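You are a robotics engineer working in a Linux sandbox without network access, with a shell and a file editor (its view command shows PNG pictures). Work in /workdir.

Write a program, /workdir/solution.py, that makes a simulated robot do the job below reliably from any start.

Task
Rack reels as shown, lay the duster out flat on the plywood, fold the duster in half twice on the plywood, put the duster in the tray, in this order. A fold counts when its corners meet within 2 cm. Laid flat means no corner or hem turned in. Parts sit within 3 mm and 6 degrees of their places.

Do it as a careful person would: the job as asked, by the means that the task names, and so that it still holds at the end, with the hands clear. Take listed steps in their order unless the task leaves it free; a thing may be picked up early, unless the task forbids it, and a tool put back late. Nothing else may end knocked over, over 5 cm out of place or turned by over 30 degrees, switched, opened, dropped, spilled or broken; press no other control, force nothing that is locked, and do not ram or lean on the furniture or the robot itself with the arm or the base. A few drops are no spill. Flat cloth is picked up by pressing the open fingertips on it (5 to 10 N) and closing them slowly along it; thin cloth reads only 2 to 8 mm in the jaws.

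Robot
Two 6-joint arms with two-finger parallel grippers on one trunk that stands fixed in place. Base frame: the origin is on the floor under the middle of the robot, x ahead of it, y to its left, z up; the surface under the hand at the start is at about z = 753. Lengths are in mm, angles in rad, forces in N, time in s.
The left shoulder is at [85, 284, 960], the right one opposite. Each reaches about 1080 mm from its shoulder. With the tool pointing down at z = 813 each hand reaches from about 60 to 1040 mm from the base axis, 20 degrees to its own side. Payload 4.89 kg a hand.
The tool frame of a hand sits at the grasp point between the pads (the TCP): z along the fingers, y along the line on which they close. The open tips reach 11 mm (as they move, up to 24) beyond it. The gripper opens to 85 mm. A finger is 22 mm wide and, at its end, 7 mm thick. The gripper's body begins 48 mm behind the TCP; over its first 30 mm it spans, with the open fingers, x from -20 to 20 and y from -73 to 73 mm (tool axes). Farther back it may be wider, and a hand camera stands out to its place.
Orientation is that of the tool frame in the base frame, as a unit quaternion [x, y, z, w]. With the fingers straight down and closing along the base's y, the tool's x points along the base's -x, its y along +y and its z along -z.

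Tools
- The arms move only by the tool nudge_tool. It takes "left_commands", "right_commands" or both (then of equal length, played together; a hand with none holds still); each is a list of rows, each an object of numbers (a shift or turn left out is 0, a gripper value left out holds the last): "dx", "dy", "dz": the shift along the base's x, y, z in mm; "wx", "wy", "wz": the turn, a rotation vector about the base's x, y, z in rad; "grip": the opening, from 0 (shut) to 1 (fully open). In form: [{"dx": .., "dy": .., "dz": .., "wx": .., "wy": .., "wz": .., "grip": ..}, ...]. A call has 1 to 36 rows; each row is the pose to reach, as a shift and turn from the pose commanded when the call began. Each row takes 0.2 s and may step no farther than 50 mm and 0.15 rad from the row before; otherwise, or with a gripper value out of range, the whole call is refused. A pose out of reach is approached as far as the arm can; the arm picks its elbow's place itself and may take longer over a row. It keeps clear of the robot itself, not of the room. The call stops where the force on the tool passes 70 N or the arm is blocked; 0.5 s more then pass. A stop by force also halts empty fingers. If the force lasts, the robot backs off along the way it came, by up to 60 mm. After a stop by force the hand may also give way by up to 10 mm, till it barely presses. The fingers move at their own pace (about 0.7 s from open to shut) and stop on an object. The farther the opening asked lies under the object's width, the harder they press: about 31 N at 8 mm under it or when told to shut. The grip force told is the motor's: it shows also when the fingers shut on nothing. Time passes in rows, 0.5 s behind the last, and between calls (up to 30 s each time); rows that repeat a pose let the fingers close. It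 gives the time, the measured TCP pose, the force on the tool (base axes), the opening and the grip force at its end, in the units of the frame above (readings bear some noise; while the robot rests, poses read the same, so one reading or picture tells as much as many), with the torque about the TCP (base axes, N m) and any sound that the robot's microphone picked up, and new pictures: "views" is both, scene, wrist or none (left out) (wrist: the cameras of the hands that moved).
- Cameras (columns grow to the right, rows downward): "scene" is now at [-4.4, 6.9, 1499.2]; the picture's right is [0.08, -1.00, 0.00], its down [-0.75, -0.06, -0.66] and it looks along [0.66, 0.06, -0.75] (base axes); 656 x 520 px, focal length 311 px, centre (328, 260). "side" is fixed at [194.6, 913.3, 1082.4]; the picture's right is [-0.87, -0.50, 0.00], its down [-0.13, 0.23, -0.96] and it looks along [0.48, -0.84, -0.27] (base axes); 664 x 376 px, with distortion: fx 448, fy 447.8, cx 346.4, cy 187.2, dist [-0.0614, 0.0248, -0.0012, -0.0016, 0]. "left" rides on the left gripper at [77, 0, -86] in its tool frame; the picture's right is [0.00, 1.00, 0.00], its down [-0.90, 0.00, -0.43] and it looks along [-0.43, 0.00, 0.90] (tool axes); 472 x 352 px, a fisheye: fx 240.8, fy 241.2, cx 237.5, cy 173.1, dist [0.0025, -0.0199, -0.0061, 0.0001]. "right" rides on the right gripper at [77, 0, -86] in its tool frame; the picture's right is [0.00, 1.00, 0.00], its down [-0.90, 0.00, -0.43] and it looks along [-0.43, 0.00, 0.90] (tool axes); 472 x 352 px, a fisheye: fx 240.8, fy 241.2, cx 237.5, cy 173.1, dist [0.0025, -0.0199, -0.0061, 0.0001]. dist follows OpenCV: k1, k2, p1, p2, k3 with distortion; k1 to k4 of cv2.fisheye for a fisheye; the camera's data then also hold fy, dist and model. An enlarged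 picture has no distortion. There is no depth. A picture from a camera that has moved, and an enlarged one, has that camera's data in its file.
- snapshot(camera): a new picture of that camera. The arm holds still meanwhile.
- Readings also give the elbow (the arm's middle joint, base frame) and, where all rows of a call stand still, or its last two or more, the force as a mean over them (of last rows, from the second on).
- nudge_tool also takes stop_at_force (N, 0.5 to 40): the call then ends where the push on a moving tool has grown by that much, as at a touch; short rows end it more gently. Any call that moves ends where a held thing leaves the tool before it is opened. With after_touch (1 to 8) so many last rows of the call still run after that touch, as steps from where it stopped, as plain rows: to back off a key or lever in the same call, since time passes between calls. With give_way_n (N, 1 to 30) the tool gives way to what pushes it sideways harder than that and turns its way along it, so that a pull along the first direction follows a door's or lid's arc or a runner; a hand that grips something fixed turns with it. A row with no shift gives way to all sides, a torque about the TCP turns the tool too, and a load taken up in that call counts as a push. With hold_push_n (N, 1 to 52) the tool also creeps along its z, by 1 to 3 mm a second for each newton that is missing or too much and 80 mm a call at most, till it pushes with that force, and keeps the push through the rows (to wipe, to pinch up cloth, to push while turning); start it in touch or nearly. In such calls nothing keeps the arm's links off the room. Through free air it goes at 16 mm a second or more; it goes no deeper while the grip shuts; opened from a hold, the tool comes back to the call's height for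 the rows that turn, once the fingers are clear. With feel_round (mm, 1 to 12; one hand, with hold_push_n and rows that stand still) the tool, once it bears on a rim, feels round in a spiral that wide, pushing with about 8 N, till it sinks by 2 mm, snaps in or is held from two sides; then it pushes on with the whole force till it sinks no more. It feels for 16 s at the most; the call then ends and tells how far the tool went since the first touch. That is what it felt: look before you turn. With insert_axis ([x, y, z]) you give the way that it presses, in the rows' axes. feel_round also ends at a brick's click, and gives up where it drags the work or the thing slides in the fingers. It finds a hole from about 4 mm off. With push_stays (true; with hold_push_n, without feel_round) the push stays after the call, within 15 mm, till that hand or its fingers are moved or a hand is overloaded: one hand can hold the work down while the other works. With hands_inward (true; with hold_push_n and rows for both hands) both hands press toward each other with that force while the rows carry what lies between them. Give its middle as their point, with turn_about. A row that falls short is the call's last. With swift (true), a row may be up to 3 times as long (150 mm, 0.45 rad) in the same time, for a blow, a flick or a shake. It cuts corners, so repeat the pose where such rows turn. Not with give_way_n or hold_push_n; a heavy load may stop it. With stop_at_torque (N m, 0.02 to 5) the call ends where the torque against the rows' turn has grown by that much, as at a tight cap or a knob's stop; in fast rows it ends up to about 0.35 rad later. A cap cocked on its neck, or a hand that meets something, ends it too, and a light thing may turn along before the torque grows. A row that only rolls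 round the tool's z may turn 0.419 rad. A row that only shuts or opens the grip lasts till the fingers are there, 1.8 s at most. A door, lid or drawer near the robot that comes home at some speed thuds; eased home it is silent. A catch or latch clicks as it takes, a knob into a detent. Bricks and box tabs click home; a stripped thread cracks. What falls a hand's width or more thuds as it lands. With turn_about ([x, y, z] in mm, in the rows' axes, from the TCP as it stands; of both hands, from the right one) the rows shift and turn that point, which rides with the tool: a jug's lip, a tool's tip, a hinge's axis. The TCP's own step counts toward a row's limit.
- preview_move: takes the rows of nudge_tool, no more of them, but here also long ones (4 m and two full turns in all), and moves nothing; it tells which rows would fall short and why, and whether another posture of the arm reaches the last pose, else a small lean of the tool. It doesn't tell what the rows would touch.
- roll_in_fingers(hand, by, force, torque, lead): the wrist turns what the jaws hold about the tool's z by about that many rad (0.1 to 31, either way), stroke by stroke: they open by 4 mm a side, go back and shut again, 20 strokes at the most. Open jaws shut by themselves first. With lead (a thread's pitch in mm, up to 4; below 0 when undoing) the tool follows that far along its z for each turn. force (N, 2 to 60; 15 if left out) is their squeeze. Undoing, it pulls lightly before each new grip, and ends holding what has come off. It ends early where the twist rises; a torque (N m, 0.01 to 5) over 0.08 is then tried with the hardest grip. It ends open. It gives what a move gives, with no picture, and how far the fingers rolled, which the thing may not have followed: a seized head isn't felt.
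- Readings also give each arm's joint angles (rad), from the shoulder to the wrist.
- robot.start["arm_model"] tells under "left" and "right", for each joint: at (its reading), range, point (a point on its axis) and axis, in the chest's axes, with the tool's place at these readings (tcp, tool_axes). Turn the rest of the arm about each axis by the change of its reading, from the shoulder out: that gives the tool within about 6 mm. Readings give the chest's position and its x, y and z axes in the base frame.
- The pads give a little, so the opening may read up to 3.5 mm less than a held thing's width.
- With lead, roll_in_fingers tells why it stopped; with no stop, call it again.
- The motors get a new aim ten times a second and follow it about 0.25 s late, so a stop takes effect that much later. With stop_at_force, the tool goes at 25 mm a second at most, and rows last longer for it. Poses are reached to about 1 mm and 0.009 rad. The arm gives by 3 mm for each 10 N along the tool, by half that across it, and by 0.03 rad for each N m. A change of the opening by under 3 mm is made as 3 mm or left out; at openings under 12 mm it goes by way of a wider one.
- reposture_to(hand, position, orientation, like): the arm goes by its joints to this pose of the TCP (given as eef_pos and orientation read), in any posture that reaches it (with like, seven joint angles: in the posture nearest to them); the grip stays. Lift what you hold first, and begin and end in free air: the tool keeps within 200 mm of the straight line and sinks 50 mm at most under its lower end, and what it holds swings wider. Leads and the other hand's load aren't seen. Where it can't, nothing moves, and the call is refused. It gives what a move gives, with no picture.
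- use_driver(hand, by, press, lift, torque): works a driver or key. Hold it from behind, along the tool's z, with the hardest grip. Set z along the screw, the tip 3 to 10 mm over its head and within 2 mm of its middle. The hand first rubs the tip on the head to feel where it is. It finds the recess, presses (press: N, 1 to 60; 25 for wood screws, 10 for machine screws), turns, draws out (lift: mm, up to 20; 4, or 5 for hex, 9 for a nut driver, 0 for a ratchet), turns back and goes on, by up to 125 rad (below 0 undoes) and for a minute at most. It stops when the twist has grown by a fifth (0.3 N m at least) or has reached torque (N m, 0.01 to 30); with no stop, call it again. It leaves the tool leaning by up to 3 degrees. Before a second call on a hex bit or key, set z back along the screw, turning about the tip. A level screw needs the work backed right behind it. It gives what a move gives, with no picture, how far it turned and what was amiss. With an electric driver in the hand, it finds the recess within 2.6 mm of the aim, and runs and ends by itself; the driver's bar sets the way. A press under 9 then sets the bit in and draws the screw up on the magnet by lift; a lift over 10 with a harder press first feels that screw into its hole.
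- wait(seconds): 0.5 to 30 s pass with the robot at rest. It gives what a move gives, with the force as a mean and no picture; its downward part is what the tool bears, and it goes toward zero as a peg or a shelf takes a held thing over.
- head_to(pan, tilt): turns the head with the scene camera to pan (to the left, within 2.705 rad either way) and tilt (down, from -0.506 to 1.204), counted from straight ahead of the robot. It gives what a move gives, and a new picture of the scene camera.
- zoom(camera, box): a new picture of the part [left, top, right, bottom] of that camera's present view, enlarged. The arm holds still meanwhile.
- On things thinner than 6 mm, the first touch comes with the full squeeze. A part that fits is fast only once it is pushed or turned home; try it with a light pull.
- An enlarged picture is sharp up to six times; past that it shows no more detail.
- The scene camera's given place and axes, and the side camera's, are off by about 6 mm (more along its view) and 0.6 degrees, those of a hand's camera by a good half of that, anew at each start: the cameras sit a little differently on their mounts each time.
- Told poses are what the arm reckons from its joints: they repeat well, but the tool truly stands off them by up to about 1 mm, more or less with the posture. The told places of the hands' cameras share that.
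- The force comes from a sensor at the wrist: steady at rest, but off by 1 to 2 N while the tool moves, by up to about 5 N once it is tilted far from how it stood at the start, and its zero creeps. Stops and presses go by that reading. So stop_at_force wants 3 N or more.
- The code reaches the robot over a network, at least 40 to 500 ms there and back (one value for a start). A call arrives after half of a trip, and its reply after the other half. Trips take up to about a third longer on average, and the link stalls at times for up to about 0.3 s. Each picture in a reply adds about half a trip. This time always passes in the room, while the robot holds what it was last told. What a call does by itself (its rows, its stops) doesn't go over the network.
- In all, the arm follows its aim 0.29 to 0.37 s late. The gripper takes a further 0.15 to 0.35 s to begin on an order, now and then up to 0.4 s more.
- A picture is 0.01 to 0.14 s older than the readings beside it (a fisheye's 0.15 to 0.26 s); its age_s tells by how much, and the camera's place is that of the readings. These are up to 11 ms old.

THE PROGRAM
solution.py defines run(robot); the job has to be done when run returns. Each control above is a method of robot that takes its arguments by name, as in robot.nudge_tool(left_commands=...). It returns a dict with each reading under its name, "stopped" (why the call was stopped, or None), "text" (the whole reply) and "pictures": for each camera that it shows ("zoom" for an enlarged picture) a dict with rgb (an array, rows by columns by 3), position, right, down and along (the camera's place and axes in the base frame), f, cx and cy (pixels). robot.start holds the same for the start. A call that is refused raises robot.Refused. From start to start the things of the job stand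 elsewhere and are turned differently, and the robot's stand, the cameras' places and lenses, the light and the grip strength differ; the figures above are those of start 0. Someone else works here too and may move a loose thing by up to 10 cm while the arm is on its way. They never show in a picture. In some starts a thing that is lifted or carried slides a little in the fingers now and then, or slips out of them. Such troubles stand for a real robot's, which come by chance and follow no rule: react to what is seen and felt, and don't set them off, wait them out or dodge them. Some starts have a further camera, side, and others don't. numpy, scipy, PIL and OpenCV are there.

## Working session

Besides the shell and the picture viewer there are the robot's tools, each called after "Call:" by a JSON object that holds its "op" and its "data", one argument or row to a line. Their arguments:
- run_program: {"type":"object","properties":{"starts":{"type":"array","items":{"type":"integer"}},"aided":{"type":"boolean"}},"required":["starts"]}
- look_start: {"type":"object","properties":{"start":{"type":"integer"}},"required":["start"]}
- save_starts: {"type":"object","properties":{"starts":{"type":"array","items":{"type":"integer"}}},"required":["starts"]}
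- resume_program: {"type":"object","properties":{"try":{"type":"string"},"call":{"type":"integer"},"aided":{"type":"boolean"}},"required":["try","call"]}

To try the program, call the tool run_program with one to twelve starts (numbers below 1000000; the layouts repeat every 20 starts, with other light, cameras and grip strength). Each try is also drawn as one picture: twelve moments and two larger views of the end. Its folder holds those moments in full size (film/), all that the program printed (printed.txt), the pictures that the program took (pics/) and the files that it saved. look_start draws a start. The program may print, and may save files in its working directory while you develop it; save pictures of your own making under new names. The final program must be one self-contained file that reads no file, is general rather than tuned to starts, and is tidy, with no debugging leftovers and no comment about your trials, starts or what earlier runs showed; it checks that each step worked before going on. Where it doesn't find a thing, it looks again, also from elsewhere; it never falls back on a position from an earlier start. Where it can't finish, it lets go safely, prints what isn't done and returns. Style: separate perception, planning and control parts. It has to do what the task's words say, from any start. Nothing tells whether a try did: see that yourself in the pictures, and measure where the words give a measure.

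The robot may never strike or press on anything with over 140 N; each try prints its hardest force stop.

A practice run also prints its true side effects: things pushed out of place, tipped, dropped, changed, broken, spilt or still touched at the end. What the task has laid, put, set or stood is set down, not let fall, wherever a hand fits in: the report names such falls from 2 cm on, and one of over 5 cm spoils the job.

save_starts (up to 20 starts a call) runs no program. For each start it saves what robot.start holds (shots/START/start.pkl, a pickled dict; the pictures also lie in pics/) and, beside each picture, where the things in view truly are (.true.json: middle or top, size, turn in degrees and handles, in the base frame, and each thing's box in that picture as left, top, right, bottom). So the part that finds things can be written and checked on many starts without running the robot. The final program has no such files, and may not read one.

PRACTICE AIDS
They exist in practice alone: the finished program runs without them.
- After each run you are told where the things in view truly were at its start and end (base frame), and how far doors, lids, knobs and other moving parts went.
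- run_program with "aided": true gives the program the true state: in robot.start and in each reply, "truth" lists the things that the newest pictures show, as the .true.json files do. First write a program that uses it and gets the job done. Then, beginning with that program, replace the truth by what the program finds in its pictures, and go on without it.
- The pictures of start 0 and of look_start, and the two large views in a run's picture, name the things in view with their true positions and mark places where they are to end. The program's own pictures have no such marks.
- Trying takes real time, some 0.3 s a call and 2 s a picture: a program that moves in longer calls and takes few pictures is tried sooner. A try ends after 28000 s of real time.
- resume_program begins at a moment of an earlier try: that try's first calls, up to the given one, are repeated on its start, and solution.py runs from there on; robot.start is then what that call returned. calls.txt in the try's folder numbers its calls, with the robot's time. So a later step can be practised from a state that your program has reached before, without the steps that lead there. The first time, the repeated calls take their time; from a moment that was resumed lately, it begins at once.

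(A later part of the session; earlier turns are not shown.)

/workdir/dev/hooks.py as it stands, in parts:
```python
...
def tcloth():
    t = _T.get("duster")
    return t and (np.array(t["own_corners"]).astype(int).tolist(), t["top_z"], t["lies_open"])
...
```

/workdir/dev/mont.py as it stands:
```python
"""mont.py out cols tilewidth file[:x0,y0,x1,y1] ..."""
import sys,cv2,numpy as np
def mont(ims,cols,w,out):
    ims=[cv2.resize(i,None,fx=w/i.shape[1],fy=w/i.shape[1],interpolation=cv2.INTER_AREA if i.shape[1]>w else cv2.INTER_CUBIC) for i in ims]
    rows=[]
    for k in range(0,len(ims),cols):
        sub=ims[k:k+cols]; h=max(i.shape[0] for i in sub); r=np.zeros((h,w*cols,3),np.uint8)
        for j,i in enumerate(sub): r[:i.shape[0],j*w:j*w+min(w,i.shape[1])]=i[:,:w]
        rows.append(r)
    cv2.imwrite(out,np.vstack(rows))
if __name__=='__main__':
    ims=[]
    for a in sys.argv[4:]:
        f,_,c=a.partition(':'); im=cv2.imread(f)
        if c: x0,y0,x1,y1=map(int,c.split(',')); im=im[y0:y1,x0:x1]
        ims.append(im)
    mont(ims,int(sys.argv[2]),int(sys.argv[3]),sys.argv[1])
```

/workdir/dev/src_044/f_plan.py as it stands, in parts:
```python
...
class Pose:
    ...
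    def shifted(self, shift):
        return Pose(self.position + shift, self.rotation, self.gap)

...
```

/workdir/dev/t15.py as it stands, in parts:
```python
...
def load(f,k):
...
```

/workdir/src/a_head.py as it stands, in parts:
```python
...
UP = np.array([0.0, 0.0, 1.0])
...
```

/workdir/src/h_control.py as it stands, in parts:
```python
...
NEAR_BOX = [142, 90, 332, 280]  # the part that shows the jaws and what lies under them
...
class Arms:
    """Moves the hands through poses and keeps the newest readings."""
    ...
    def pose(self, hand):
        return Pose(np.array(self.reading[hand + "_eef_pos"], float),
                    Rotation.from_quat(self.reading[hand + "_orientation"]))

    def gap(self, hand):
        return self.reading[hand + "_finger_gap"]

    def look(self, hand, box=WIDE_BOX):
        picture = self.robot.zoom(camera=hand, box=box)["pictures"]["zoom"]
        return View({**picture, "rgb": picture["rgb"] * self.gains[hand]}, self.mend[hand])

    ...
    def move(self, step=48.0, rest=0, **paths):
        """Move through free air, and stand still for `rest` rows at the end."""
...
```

View /workdir/dev/o.png

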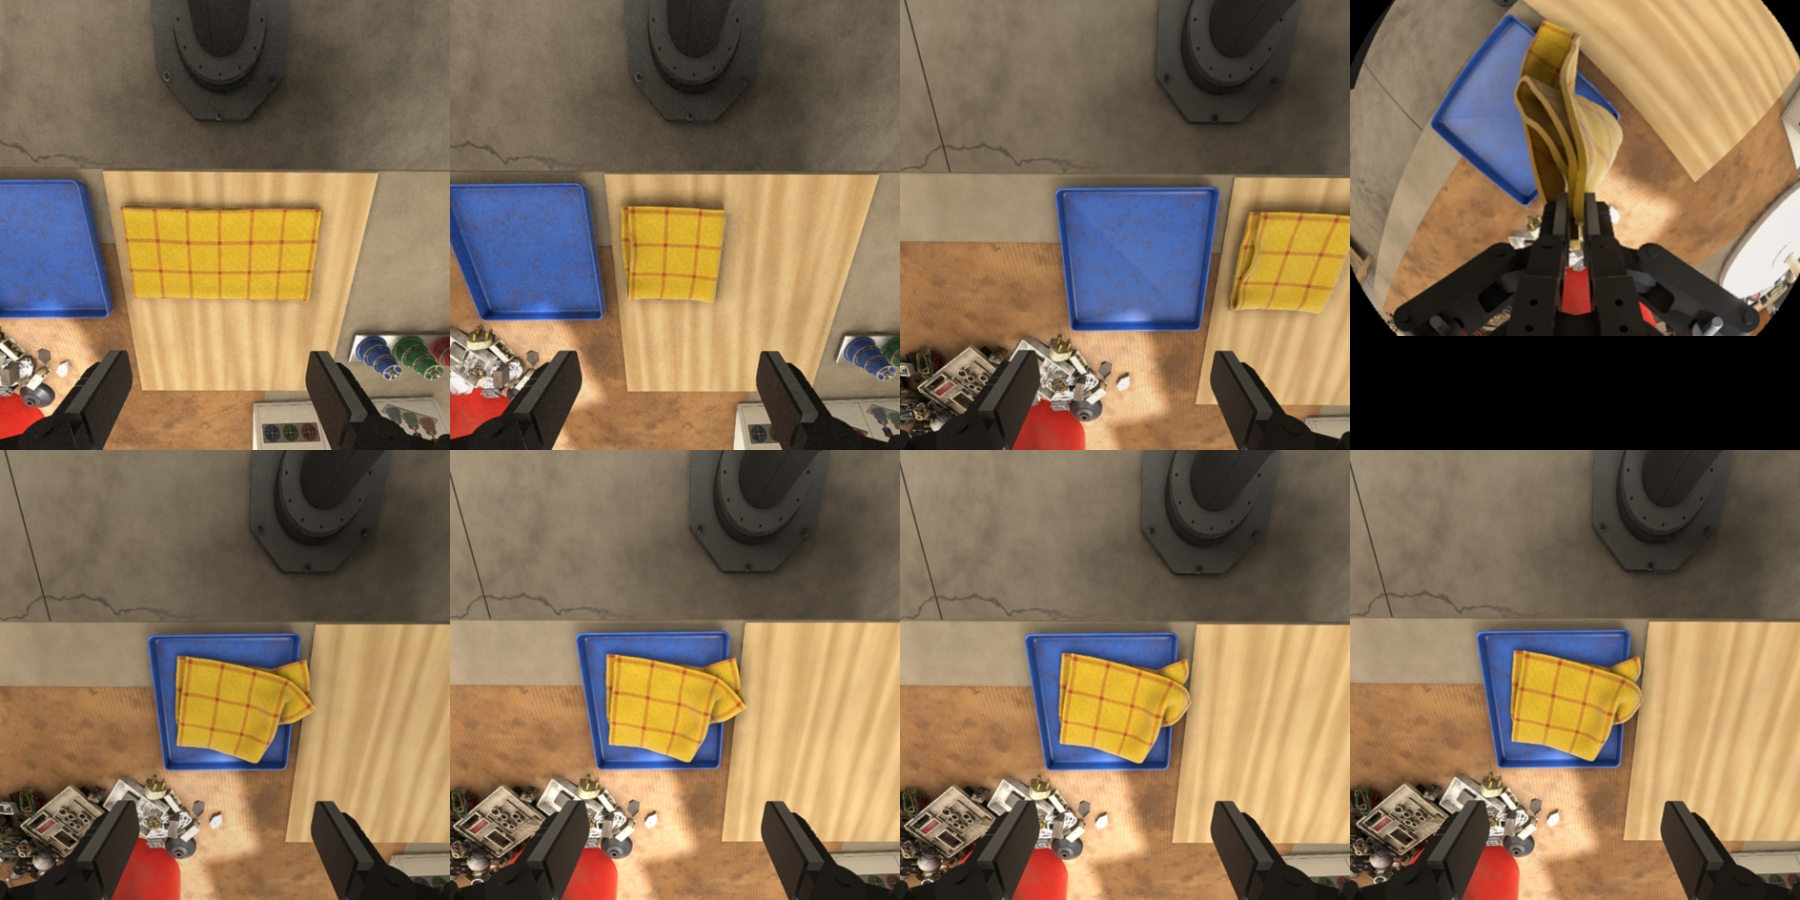

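View /workdir/runs/052_start5019/film.png

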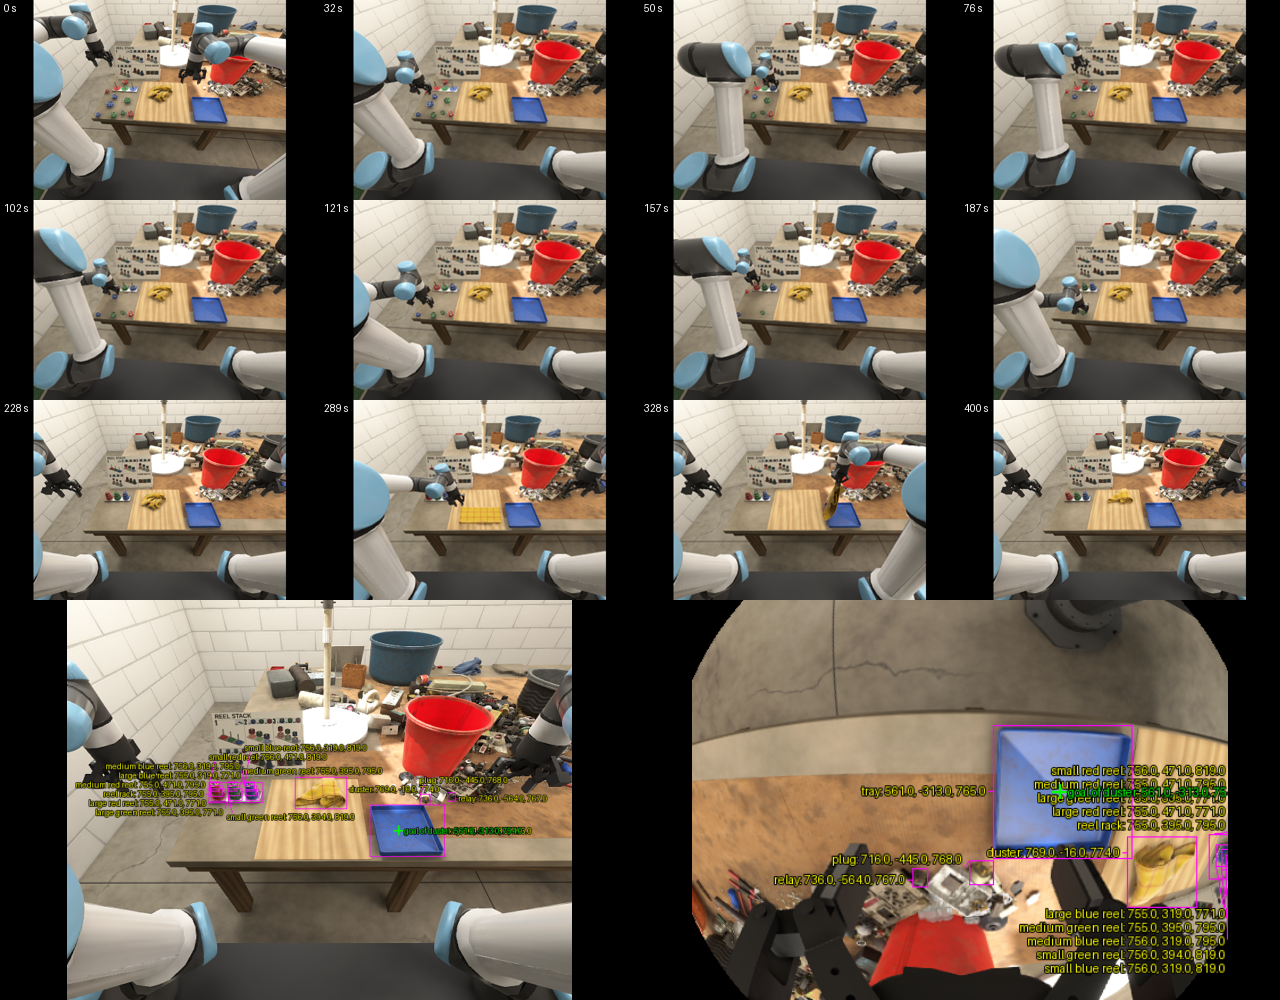

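View /workdir/dev/o2.png

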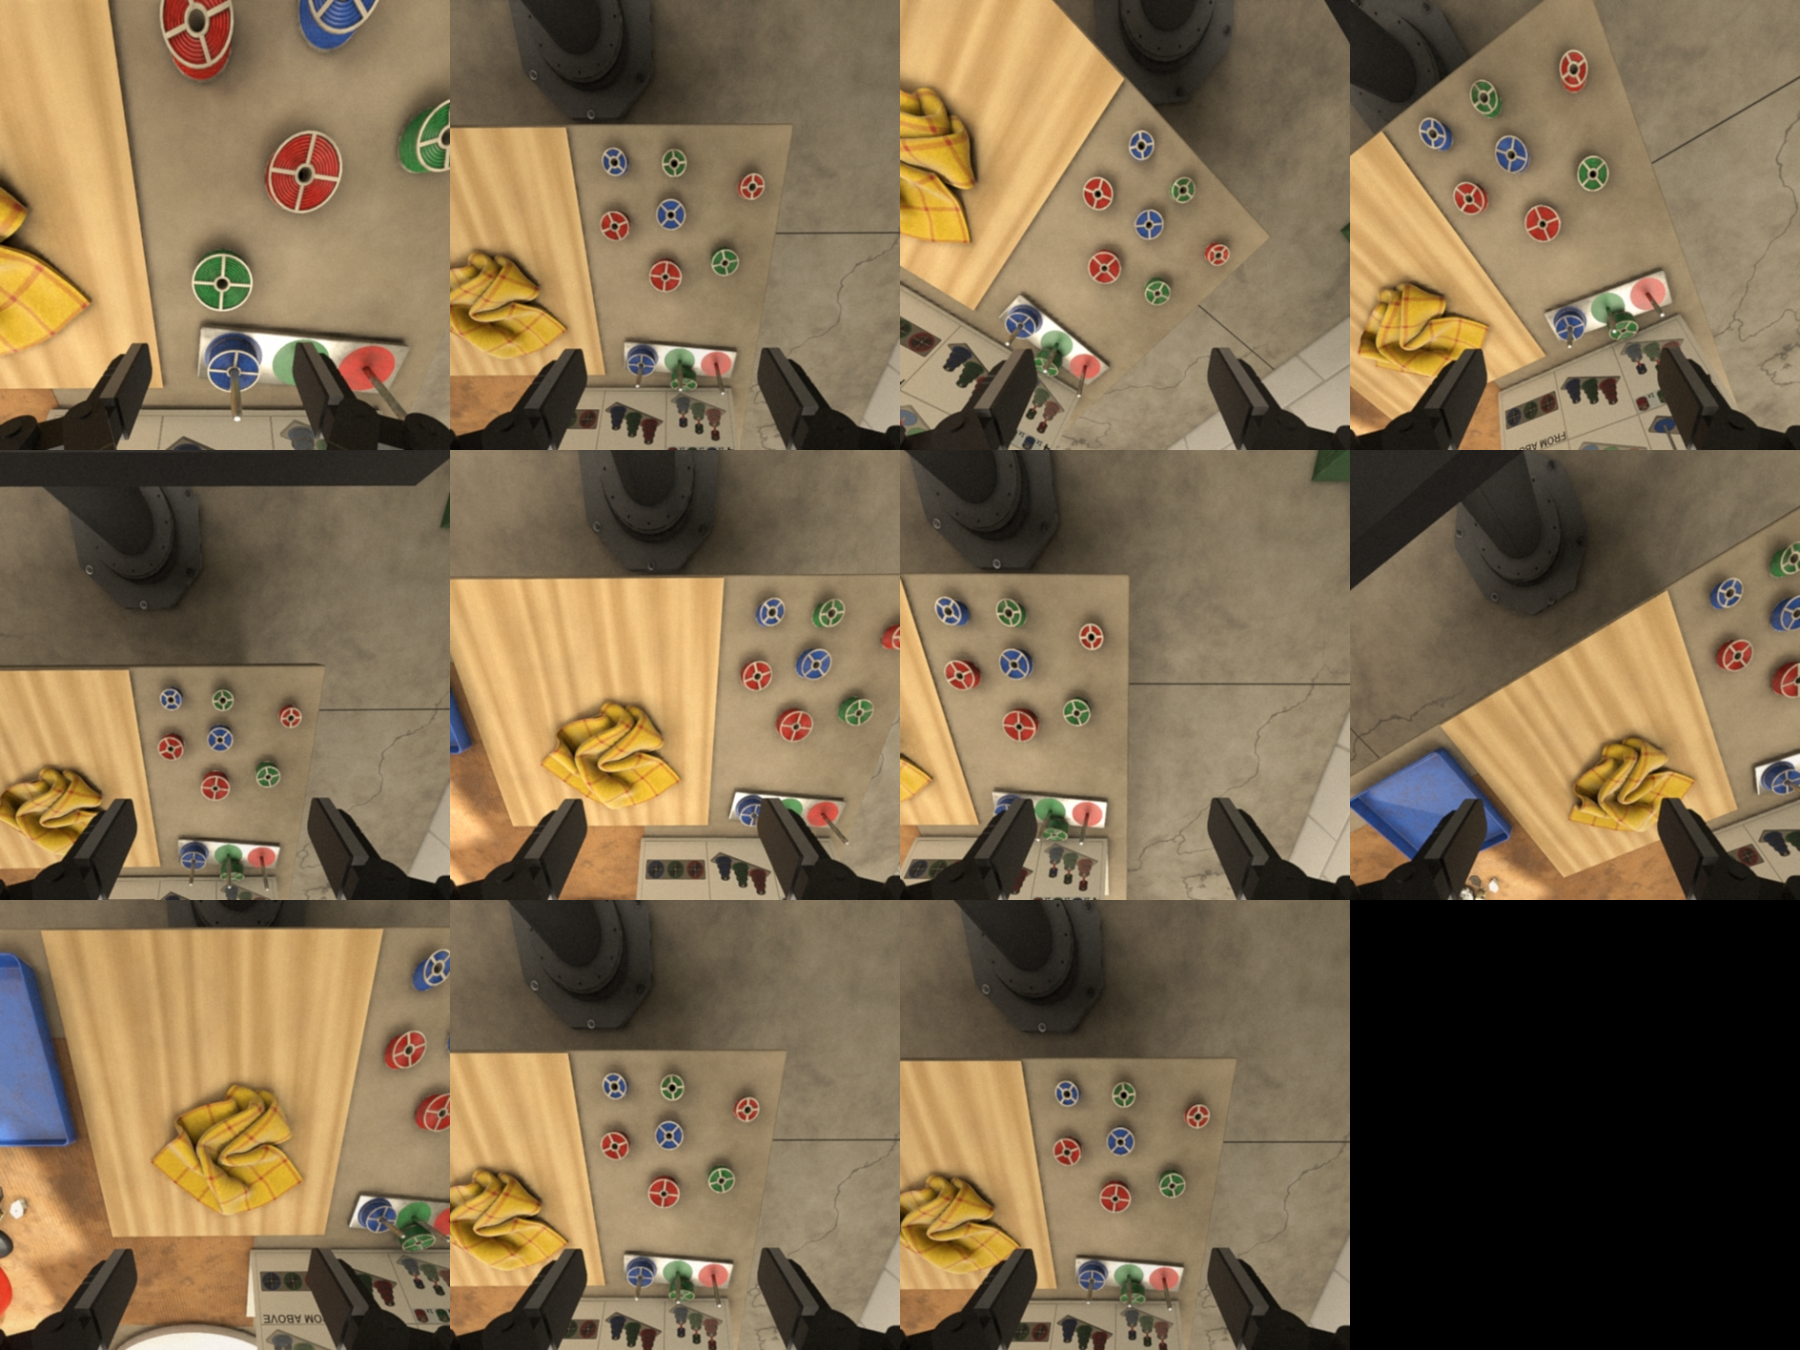

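```bash
cd /workdir; cat dev/build.sh dev/hooks.py dev/x_tray.py dev/x_fall.py dev/x_cloth.py; grep -n "#DEV" src/*.py; head -30 dev/t12.py
```

```text
#!/bin/bash
# build.sh [final | extra.py]
cd /workdir
if [ "$1" = final ]; then cat src/*.py | grep -v '#DEV$' > solution.py
else cat src/*.py dev/hooks.py dev/x_obs.py ${1:+dev/$1} > solution.py; fi
python3 -c "import ast;ast.parse(open('/workdir/solution.py').read())" && wc -l solution.py


# ---------------- dev hooks ----------------
np.set_printoptions(precision=1, suppress=True, linewidth=220)
_T = {}
_now = [0.0]
def log(*a):
    with open("log.txt", "a") as f: print("[%.1f]" % _now[0], *a, file=f)
def terr(name, p):
    return (np.asarray(p[:2]) - _T[name]["centre"][:2]) if name in _T else None
def perr(colour, p, rack):
    if "reel rack" not in _T: return None
    t = _T["reel rack"]; ax = np.radians(t["yaw"]); ax = rack.axis + wrap(ax - rack.axis, np.pi)
    return p - (np.array(t["centre"][:2]) + heading(ax) * 76 * (1 - colour))
def tcloth():
    t = _T.get("duster")
    return t and (np.array(t["own_corners"]).astype(int).tolist(), t["top_z"], t["lies_open"])
class _Spy:
    def __init__(s, robot):
        s._r = robot; s.start = robot.start; s.Refused = robot.Refused; s.n = 0; s.note(robot.start)
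    def note(s, r):
        for t in r.get("truth") or []: _T[t["name"] + ("_top" if "top" in t else "")] = t
        _now[0] = r.get("time", _now[0])
    def __getattr__(s, k):
        f = getattr(s._r, k)
        def g(**kw):
            r = f(**kw); s.note(r); s.n += 1
            if k == "nudge_tool":
                with open("moves.txt", "a") as o:
                    print(s.n, "[%.1f]" % r["time"], {a: (len(b) if isinstance(b, list) else b) for a, b in kw.items() if a != "views"},
                          *[f"| {h[0]} {np.array(r[h+'_eef_pos'])} F{np.array(r[h+'_force'])} gap {r[h+'_finger_gap']} gf {r[h+'_grip_force']}" for h in ("left", "right") if h + "_commands" in kw],
                          r["text"].split("time:")[0].strip()[:300].replace("\n", " "), *[l for l in r["text"].split("\n") if "out of reach" in l], file=o)
            if k == "zoom":
                import json
                with open("truths.jsonl", "a") as o: print(json.dumps(dict(n=s.n, truth=r.get("truth"))), file=o)
            return r
        return g
_run = run
def run(robot):
    import traceback
    try: _dev(_Spy(robot))
    except Exception:
        log(traceback.format_exc()); print(traceback.format_exc()[-600:])
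_dev = _run
def _dev(robot):
    arms = Arms(robot)
    arms.travel(left=arms.pose("left"))
    r = Racking(arms); r.area = np.array([750.0, 350.0]); r.survey()
    f = Folding(arms, r.rack)
    f.tray = f.search("tray", lambda view: find_tray(view, [650, 0], 700, 3.0))
    f.board = np.array(_T["plywood_top"]["top"][:2], float); f.place = f.tray[0]; f.spreads = 1
    f.find_things = lambda: None
    try: f.run()
    except (GiveUp, Trouble) as t: log("GiveUp", t)
    C = np.array(_T["duster"]["own_corners"])
    log("RESULT", f.spreads, f.stage, "max %.0f" % max(distance(a, b) for a in C for b in C))
_tiles = []
def _dbg(outline, corners, plans):
    im = np.clip(outline.plan.rgb, 0, 255).astype(np.uint8).copy(); c = lambda p: tuple(int(v) for v in outline.plan.cells(p))
    for k in corners:
        cv2.circle(im, c(k.place), 6, (0, 0, 255), 2); cv2.putText(im, "%.1f" % k.doubt, c(k.place - k.inward * 25), 0, 0.8, (0, 0, 255), 2)
    if "duster" in _T:
        for i, p in enumerate(_T["duster"]["own_corners"]): cv2.putText(im, "ABCD"[i], c(np.array(p[:2]) + [-8, 8]), 0, 0.8, (255, 0, 255), 2)
    if plans:
        for p in plans[0].pinches.values(): cv2.line(im, c(p.tip), c(p.tip[:2] - p.inward * p.span), (0, 160, 0), 6)
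        cv2.putText(im, "%d s%d %s" % (len(_tiles), plans[0].sense, "sure" if plans[0].sure else ""), (60, 90), 0, 1.1, (255, 255, 255), 3)
    _tiles.append(cv2.resize(im[50:-50, 50:-50], (230, 230), interpolation=cv2.INTER_AREA))
    cv2.imwrite("tiles.png", np.hstack((_tiles + [_tiles[0] * 0] * 8)[:8])[..., ::-1])
def _dev(robot):
    """Make awkward states: one reel on its side, one leaning on another; then rack."""
    arms = Arms(robot)
    arms.travel(left=arms.pose("left"))
    r = Racking(arms); r.survey(); r.calibrate_camera()
    seed = int(abs(r.area[0]) * 10); rng = np.random.default_rng(seed)
    keys = [r.wanted()[i] for i in rng.permutation(9)]
    reel, yaw = r.pick(keys[0]); g = r.home; r.home = None
    rot = facing_down(rng.uniform(0.6, 1.5)) * Rotation.from_rotvec([0, 1.2, 0])
    pl = free_place(r.spots, r.reels.values(), r.rack)
    arms.move(left=[g.with_gap(None).raised_to(900), Pose(at(pl, 900), rot), Pose(at(pl, 815), rot)])
    arms.feel(4, left=Pose(at(pl, 765), rot)); arms.set_gap(left=g.gap); arms.rise("left", 900)
    reel, yaw = r.pick(keys[1]); g = r.home; r.home = None
    o = r.reels[keys[2]]; pl = o.top[:2] + unit(r.area - o.top[:2]) * (o.radius + rng.uniform(0.0, 0.4) * reel.radius)
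    arms.move(left=[g.with_gap(None).raised_to(900), Pose(at(pl, 900), g.rotation), Pose(at(pl, 812), g.rotation)])
    arms.set_gap(left=g.gap); arms.rise("left", 900); r.view_from(r.area, 0, 420)
    log("MADE", robot.n, [(reel_name(*k), _T[reel_name(*k)]["centre"], _T[reel_name(*k)]["tilt"]) for k in keys[:3]])
    r.unchecked = None
    r.run()
    log("END", [(n.split()[0][0] + n.split()[1][0], t["centre"][2], round(np.degrees(wrap(np.radians(t["yaw"] - _T["reel rack"]["yaw"]), np.pi / 2)))) for n, t in _T.items() if n.endswith(" reel")])
def _dev(robot):
    arms = Arms(robot)
    arms.travel(left=arms.pose("left"))
    r = Racking(arms); r.survey(); r.calibrate_camera()
    Folding(arms, r.rack).run()
src/h_control.py:118:        log("pressed", heights)  #DEV
src/h_control.py:121:        log("closed", {hand: self.gap(hand) for hand in pinches})  #DEV
src/j_reeljob.py:43:                log("TROUBLE", trouble)  #DEV
src/j_reeljob.py:91:            log("survey", target, rack, sorted(self.reels))  #DEV
src/j_reeljob.py:114:        log("mend", self.arms.mend["left"][:3], np.degrees(self.arms.mend["left"][3:]) * 10, len(sightings), self.rack)  #DEV
src/j_reeljob.py:134:        log("pick", reel_name(*key), reel.top, "err", terr(reel_name(*key), reel.top), "yaw %.2f" % yaw)  #DEV
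src/j_reeljob.py:158:            log("held", held.top - top, np.degrees(held.normal[:2]), "%.2f" % held.rim.share, "err", terr(name, held.top), "peg", peg and peg[0] - self.rack.peg(reel.colour), "err", peg and perr(reel.colour, peg[0], self.rack))  #DEV
src/j_reeljob.py:180:            log("seated", "%.1f" % np.degrees(turn), "%.2f" % seated.rim.share, "true", _T.get(reel_name(reel.colour, reel.size), {}).get("yaw"), _T.get("reel rack", {}).get("yaw"))  #DEV
src/j_reeljob.py:214:        log("thread", arms.pose("left").position - seat.position, arms.reading["left_force"], arms.reading["stopped"])  #DEV
src/j_reeljob.py:231:                        log("patch", patch, find_wire(above, patch.middle, 70, colour))  #DEV
src/j_reeljob.py:245:        log("aside", arms.pose("left").position - grasp.position, arms.gap("left"), place, lean)  #DEV
src/k_clothjob.py:21:                log("TROUBLE", trouble)  #DEV
src/k_clothjob.py:56:        log("things", self.place, self.board, "err", self.board - _T["plywood_top"]["top"][:2] if "plywood_top" in _T else "")  #DEV
src/k_clothjob.py:72:        log("TRUE", self.stage, tcloth())  #DEV
src/k_clothjob.py:75:            C = outline.corners()  #DEV
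src/k_clothjob.py:76:            log("look", stage, "area %.3f" % (outline.area / 312 ** 2), "sides", np.linalg.norm(C - np.roll(C, -1, 0), axis=1), "diag", np.linalg.norm(C[:2] - C[2:], axis=1), C.round().astype(int).tolist(), outline.has_shape(stage))  #DEV
src/k_clothjob.py:104:        log("corners", [(c.place, round(float(c.doubt), 2)) for c in find_corners(outline)[:6]], [(p.sure, round(float(p.cost), 1), int(p.sense)) for p in plans[:4]])  #DEV
src/k_clothjob.py:105:        if "_dbg" in globals(): _dbg(outline, find_corners(outline), plans[self.misses:])  #DEV
src/k_clothjob.py:117:        log("hanging", arms.gap("left"), arms.gap("right"), arms.reading["left_force"], arms.reading["right_force"], holds["left"].tip - holds["right"].tip)  #DEV
src/k_clothjob.py:176:        log("tray", self.tray, terr("tray", self.tray[0]))  #DEV
src/k_clothjob.py:183:        log("tray again", seen and seen[0] - self.tray[0], tcloth())  #DEV
import sys,glob,json,cv2,numpy as np,re
sys.path.insert(0,'/workdir')
import solution as S
from scipy import ndimage
np.set_printoptions(precision=2,suppress=True,linewidth=200)
def view(f,gain=(1,1,1)):
    j=json.load(open(f[:-3]+'json')); j['rgb']=np.clip(cv2.imread(f)[...,::-1]*np.array(gain),0,255).astype(np.uint8)
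    return S.View(j)
if __name__=='__main__':
  R=[]
  for d in sorted(glob.glob('runs/035_*')+glob.glob('runs/044_*')+glob.glob('runs/045_*')+glob.glob('runs/048_*')+glob.glob('runs/049_*')):
    Z=sorted(glob.glob(d+'/pics/*_zoom.png'))
    if not Z: continue
    v=view(Z[-3]); o=S.find_duster(v,v.position[:2]+[100,0],330,3)
    if o is None: print(d,'none'); continue
    away=ndimage.distance_transform_edt(~o.mask); g=(away>12)&(away<30)
    Y,Rd=S.yellowness(o.plan.rgb),S.redness(o.plan.rgb); m=ndimage.binary_erosion(o.mask,iterations=5)
    R.append([int(d.split('start')[1]),np.median(Y[m]),np.median(Rd[m]),np.median((Y-1.5*Rd)[m]),np.median(Y[g]),np.median(Rd[g]),np.median((Y-1.5*Rd)[g]),*np.median(o.plan.rgb[g],0)])
  R=np.array(R); print(len(R)); print('start | cloth Y R Y-1.5R | ply Y R Y-1.5R | rgb'); print(R[np.argsort(R[:,3])][:4]); print(R[np.argsort(-R[:,4])][:4]);print(R[np.argsort(R[:,2])][:3]); print(R.mean(0),R.std(0),R.min(0),R.max(0),sep='\n')
```

```bash
cd /workdir; ls shots | head -50 | tr '\n' ' '; python3 - <<'E'
import json,glob
for s in (18,19,0,4):
    fs=glob.glob(f'shots/{s}/**/*scene*.true.json',recursive=True)
    if not fs: print(s,'none'); continue
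    d=json.load(open(fs[0]))
    d=d if isinstance(d,list) else d.get('things',d)
    for t in d:
        if 'reel' not in t['name'] or 'rack' in t['name']: print(s,{k:v for k,v in t.items() if k not in('box','own_corners')})
E
python3 dev/mont.py dev/o.png 2 800 runs/052_start5018/film/11*.png runs/052_start5018/pics/000_scene.png $(ls runs/052_start5018/pics/000_side.png 2>/dev/null) runs/052_start5018/pics/050_zoom.png
```

```text
0 1 10 11 12 13 14 15 16 17 18 19 2 3 300 301 302 303 304 305 306 307 308 309 310 311 312 313 314 315 316 317 318 319 4 5 6 7 8 9 18 {'name': 'reel rack', 'centre': [784.0, 310.0, 795.0], 'size': [230.0, 70.0, 90.0], 'yaw': -97.0, 'tilt': 0, 'foot_top_z': [750.0, 840.0]}
18 {'name': 'duster', 'centre': [651.0, -37.0, 771.0], 'corners': [[770.0, -63.0, 756.0], [709.0, 91.0, 757.0], [569.0, 23.0, 770.0], [674.0, -173.0, 756.0]], 'top_z': 805.0, 'lies_open': 0.37}
18 {'name': 'plywood', 'top': [605.0, -60.0, 753.0], 'size': [416.0, 436.0], 'yaw': -90.0}
18 {'name': 'tray', 'top': [528.0, -402.0, 754.0], 'size': [218.0, 218.0], 'yaw': -90.0}
18 {'name': 'tray', 'centre': [528.0, -402.0, 765.0], 'size': [226.0, 226.0, 30.0], 'yaw': -90.0, 'tilt': 0, 'foot_top_z': [750.0, 780.0]}
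18 {'name': 'shard', 'centre': [758.0, -426.0, 757.0], 'size': [43.0, 21.0, 14.0], 'yaw': 147.0, 'tilt': 180, 'foot_top_z': [750.0, 764.0]}
18 {'name': 'shard', 'centre': [733.0, -466.0, 754.0], 'size': [42.0, 25.0, 8.0], 'yaw': 168.0, 'tilt': 0, 'foot_top_z': [750.0, 758.0]}
19 {'name': 'reel rack', 'centre': [755.0, 395.0, 795.0], 'size': [230.0, 70.0, 90.0], 'yaw': -90.0, 'tilt': 0, 'foot_top_z': [750.0, 840.0]}
19 {'name': 'duster', 'centre': [719.0, 60.0, 773.0], 'corners': [[809.0, 125.0, 759.0], [664.0, 177.0, 756.0], [620.0, 53.0, 760.0], [820.0, -32.0, 758.0]], 'top_z': 812.0, 'lies_open': 0.33}
19 {'name': 'plywood', 'top': [655.0, 40.0, 753.0], 'size': [416.0, 436.0], 'yaw': -90.0}
19 {'name': 'tray', 'top': [561.0, -308.0, 754.0], 'size': [218.0, 218.0], 'yaw': -89.0}
19 {'name': 'tray', 'centre': [561.0, -308.0, 765.0], 'size': [226.0, 226.0, 30.0], 'yaw': -89.0, 'tilt': 0, 'foot_top_z': [750.0, 780.0]}
19 {'name': 'shard', 'centre': [808.0, -326.0, 757.0], 'size': [43.0, 21.0, 14.0], 'yaw': 147.0, 'tilt': 180, 'foot_top_z': [750.0, 764.0]}
19 {'name': 'shard', 'centre': [783.0, -366.0, 754.0], 'size': [42.0, 25.0, 8.0], 'yaw': 168.0, 'tilt': 0, 'foot_top_z': [750.0, 758.0]}
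0 {'name': 'reel rack', 'centre': [814.0, 392.0, 795.0], 'size': [230.0, 70.0, 90.0], 'yaw': 85.0, 'tilt': 0, 'foot_top_z': [750.0, 840.0]}
0 {'name': 'duster', 'centre': [712.0, 77.0, 771.0], 'corners': [[818.0, -20.0, 758.0], [787.0, 176.0, 771.0], [689.0, 206.0, 757.0], [629.0, 36.0, 761.0]], 'top_z': 807.0, 'lies_open': 0.36}
0 {'name': 'plywood', 'top': [655.0, 40.0, 753.0], 'size': [416.0, 436.0], 'yaw': -90.0}
0 {'name': 'tray', 'top': [578.0, -302.0, 754.0], 'size': [218.0, 218.0], 'yaw': -90.0}
0 {'name': 'tray', 'centre': [578.0, -302.0, 765.0], 'size': [226.0, 226.0, 30.0], 'yaw': -90.0, 'tilt': 0, 'foot_top_z': [750.0, 780.0]}
4 {'name': 'reel rack', 'centre': [755.0, 445.0, 795.0], 'size': [230.0, 70.0, 90.0], 'yaw': -90.0, 'tilt': 0, 'foot_top_z': [750.0, 840.0]}
4 {'name': 'duster', 'centre': [703.0, 48.0, 771.0], 'corners': [[816.0, 105.0, 758.0], [679.0, 180.0, 757.0], [601.0, 44.0, 756.0], [806.0, -53.0, 756.0]], 'top_z': 805.0, 'lies_open': 0.37}
4 {'name': 'plywood', 'top': [655.0, 90.0, 753.0], 'size': [416.0, 436.0], 'yaw': -90.0}
4 {'name': 'tray', 'top': [566.0, -268.0, 754.0], 'size': [218.0, 218.0], 'yaw': -90.0}
4 {'name': 'tray', 'centre': [566.0, -268.0, 765.0], 'size': [226.0, 226.0, 30.0], 'yaw': -90.0, 'tilt': 0, 'foot_top_z': [750.0, 780.0]}
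```

View /workdir/dev/o.png

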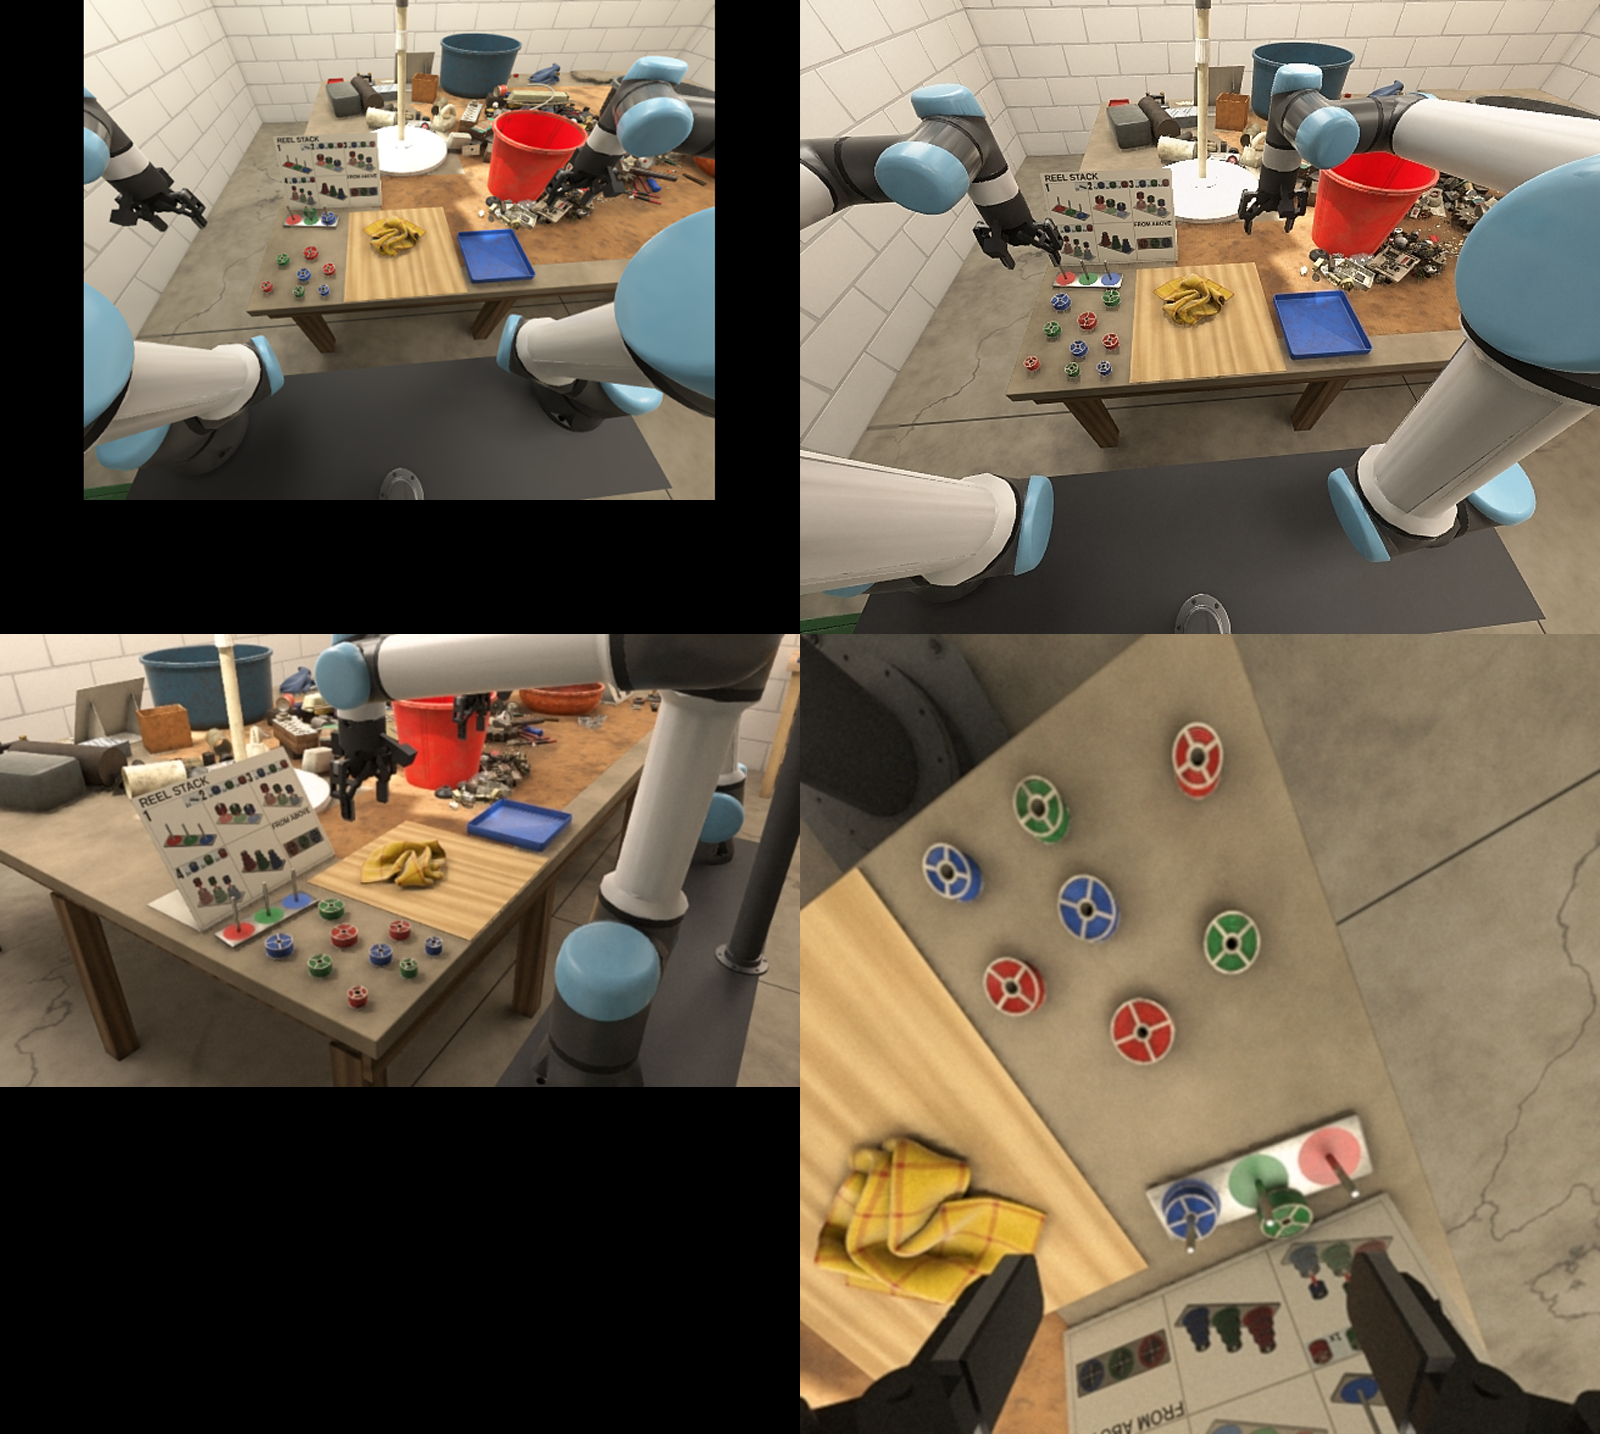

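```bash
cd /workdir; cp -r src dev/src_v3; cat > dev/x_p1.py <<'E'
def _dev(robot):
    arms = Arms(robot)
    s = robot.start
    print("gap", s["right_finger_gap"], s["right_grip_force"], s["right_eef_pos"], s["right_force"], s["right_joint angles"])
    arms.look("right", NEAR_BOX)
    print(tcloth())
    p = arms.pose("right")
    for up in (15, 50, 100):
        arms.move(step=15, right=[p.shifted(UP * up)], rest=1)
        arms.look("right", NEAR_BOX)
        print(up, arms.gap("right"), tcloth())
E
dev/build.sh x_p1.py
```

```text
1609 solution.py
```

Call:
{"op": "resume_program", "data": {
  "try": "052_start5019",
  "call": 164,
  "aided": true
}}

```text
start 5019: the program ran to its end; ended at 329 s after 7 calls; force stops 0; side effects: duster is still touched; picture: runs/053_start5019/film.png
truly, at the start (base frame, mm): reel rack middle [755.0, 395.0, 795.0], turned -90.0 degrees; large red reel middle [841.0, 418.0, 762.0], turned -98.0 degrees; large green reel middle [611.0, 336.0, 762.0], turned -98.0 degrees; large blue reel middle [563.0, 465.0, 762.0], turned -85.0 degrees; medium red reel middle [481.0, 275.0, 762.0], turned 120.0 degrees; medium green reel middle [462.0, 403.0, 762.0], turned -61.0 degrees; medium blue reel middle [647.0, 455.0, 762.0], turned -38.0 degrees; small red reel middle [707.0, 546.0, 762.0], turned -112.0 degrees; small green reel middle [488.0, 339.0, 762.0], turned 97.0 degrees; small blue reel middle [458.0, 519.0, 762.0], turned -146.0 degrees; duster middle [719.0, 60.0, 773.0], its own corners [[660.0, 93.0, 756.0], [690.0, -15.0, 756.0], [820.0, -32.0, 758.0], [664.0, 177.0, 756.0]], 33% lying open; plywood top [655.0, 40.0, 753.0], turned -90.0 degrees; tray top [561.0, -308.0, 754.0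], turned -89.0 degrees; tray middle [561.0, -308.0, 765.0], turned -89.0 degrees; shard middle [808.0, -326.0, 757.0], turned 147.0 degrees; shard middle [783.0, -366.0, 754.0], turned 168.0 degrees
truly, at the end (base frame, mm): reel rack middle [755.0, 395.0, 795.0], turned -90.0 degrees; large red reel middle [755.0, 471.0, 771.0], turned 180.0 degrees; large green reel middle [755.0, 395.0, 771.0], turned -90.0 degrees; large blue reel middle [755.0, 319.0, 771.0], turned -90.0 degrees; medium red reel middle [755.0, 471.0, 795.0], turned 90.0 degrees; medium green reel middle [755.0, 395.0, 795.0], turned 0.0 degrees; medium blue reel middle [756.0, 319.0, 795.0], turned 0.0 degrees; small red reel middle [756.0, 471.0, 819.0], turned -91.0 degrees; small green reel middle [756.0, 394.0, 819.0], turned 90.0 degrees; small blue reel middle [756.0, 319.0, 819.0], turned 180.0 degrees; duster middle [531.0, -92.0, 793.0], its own corners [[490.0, -122.0, 885.0], [502.0, -121.0, 860.0], [502.0, -125.0, 867.0], [497.0, -131.0, 881.0]], 19% lying open; plywood top [655.0, 40.0, 753.0], turned -90.0 degrees; tray top [561.0, -308.0, 754.0], turned -89.0 degrees; tray middle [561.0, -308.0, 765.0], turned -89.0 degrees; shard middle [808.0, -326.0, 757.0], turned 147.0 degrees; shard middle [783.0, -366.0, 754.0], turned 168.0 degrees
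gap 7.2 26.9 [494.4, -128.7, 782.7] [0.0, -0.1, 6.7] [0.195, 0.525, 0.0, 2.428, 3.437, 1.288, 1.086]
([[490, -123, 785], [501, -122, 760], [501, -126, 767], [497, -132, 781]], 785.0, 0.25)
15 6.8 ([[489, -123, 797], [501, -122, 772], [501, -126, 779], [497, -132, 794]], 797.0, 0.26)
50 6.8 ([[489, -123, 835], [501, -121, 810], [501, -126, 817], [497, -132, 831]], 835.0, 0.24)
100 6.8 ([[490, -122, 885], [502, -121, 860], [502, -125, 867], [497, -131, 881]], 885.0, 0.19)
```

```bash
cd /workdir; python3 dev/mont.py dev/o.png 4 450 runs/053_start5019/pics/*zoom.png; grep -h "closed {'right'" runs/04[45]*/log.txt runs/035*/log.txt | awk '{print $NF}' | tr -d '}' | sort -n | tr '\n' ' '; cat dev/layers.py | head -30
```

```text
6.0 6.5 6.7 6.8 6.8 7.1 7.2 7.2 7.2 7.2 7.3 7.5 7.5 7.5 7.5 7.5 7.6 7.6 7.6 7.6 7.6 7.6 7.7 7.8 7.9 7.9 8.0 8.0 8.0 8.0 8.0 8.0 8.0 8.1 8.1 8.1 8.1 8.1 8.2 8.3 8.3 8.3 8.4 8.4 8.4 8.4 8.5 8.8 8.9 9.0 9.2 import glob,re,ast,sys,numpy as np
np.set_printoptions(precision=1,suppress=True,linewidth=200)
B=[];A=[]
for d in sorted(sum((glob.glob(f'runs/{a}_start*') for a in sys.argv[1:]),[])):
    try: L=open(d+'/log.txt').read().split('\n')
    except: continue
    for i in [i for i,l in enumerate(L) if '] tray (' in l]:
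        pre=[l for l in L[:i] if 'TRUE' in l][-1]; post=[l for l in L[i:] if 'TRUE' in l][:1]; cl=[l for l in L[i:] if 'closed' in l][:1]
        if not post: continue
        C=np.array(ast.literal_eval(pre.split(' ',3)[3])[0]); D=np.array(ast.literal_eval(post[0].split(' ',3)[3])[0]); o=np.argsort(C[:,2])
        m=lambda C:max(np.hypot(*(a-b)[:2]) for a in C for b in C)
        if m(D)>30: print(d,'LOST',m(C),cl); continue
        c,e=(C[o]-C[o[0]])[1:],(D[o]-D[o[0]])[1:]; B.append(c); A.append(e)
        print(d[5:],c[:,:2].tolist(),'%.0f'%m(C),cl[0].split(':')[1][:-1],e.tolist(),'%.0f'%m(D))
print('before',np.mean(B,0).round(1).tolist(),'\nafter',np.mean(A,0).round(1).tolist(),'\nsd',np.std(A,0).round(1).tolist())
```

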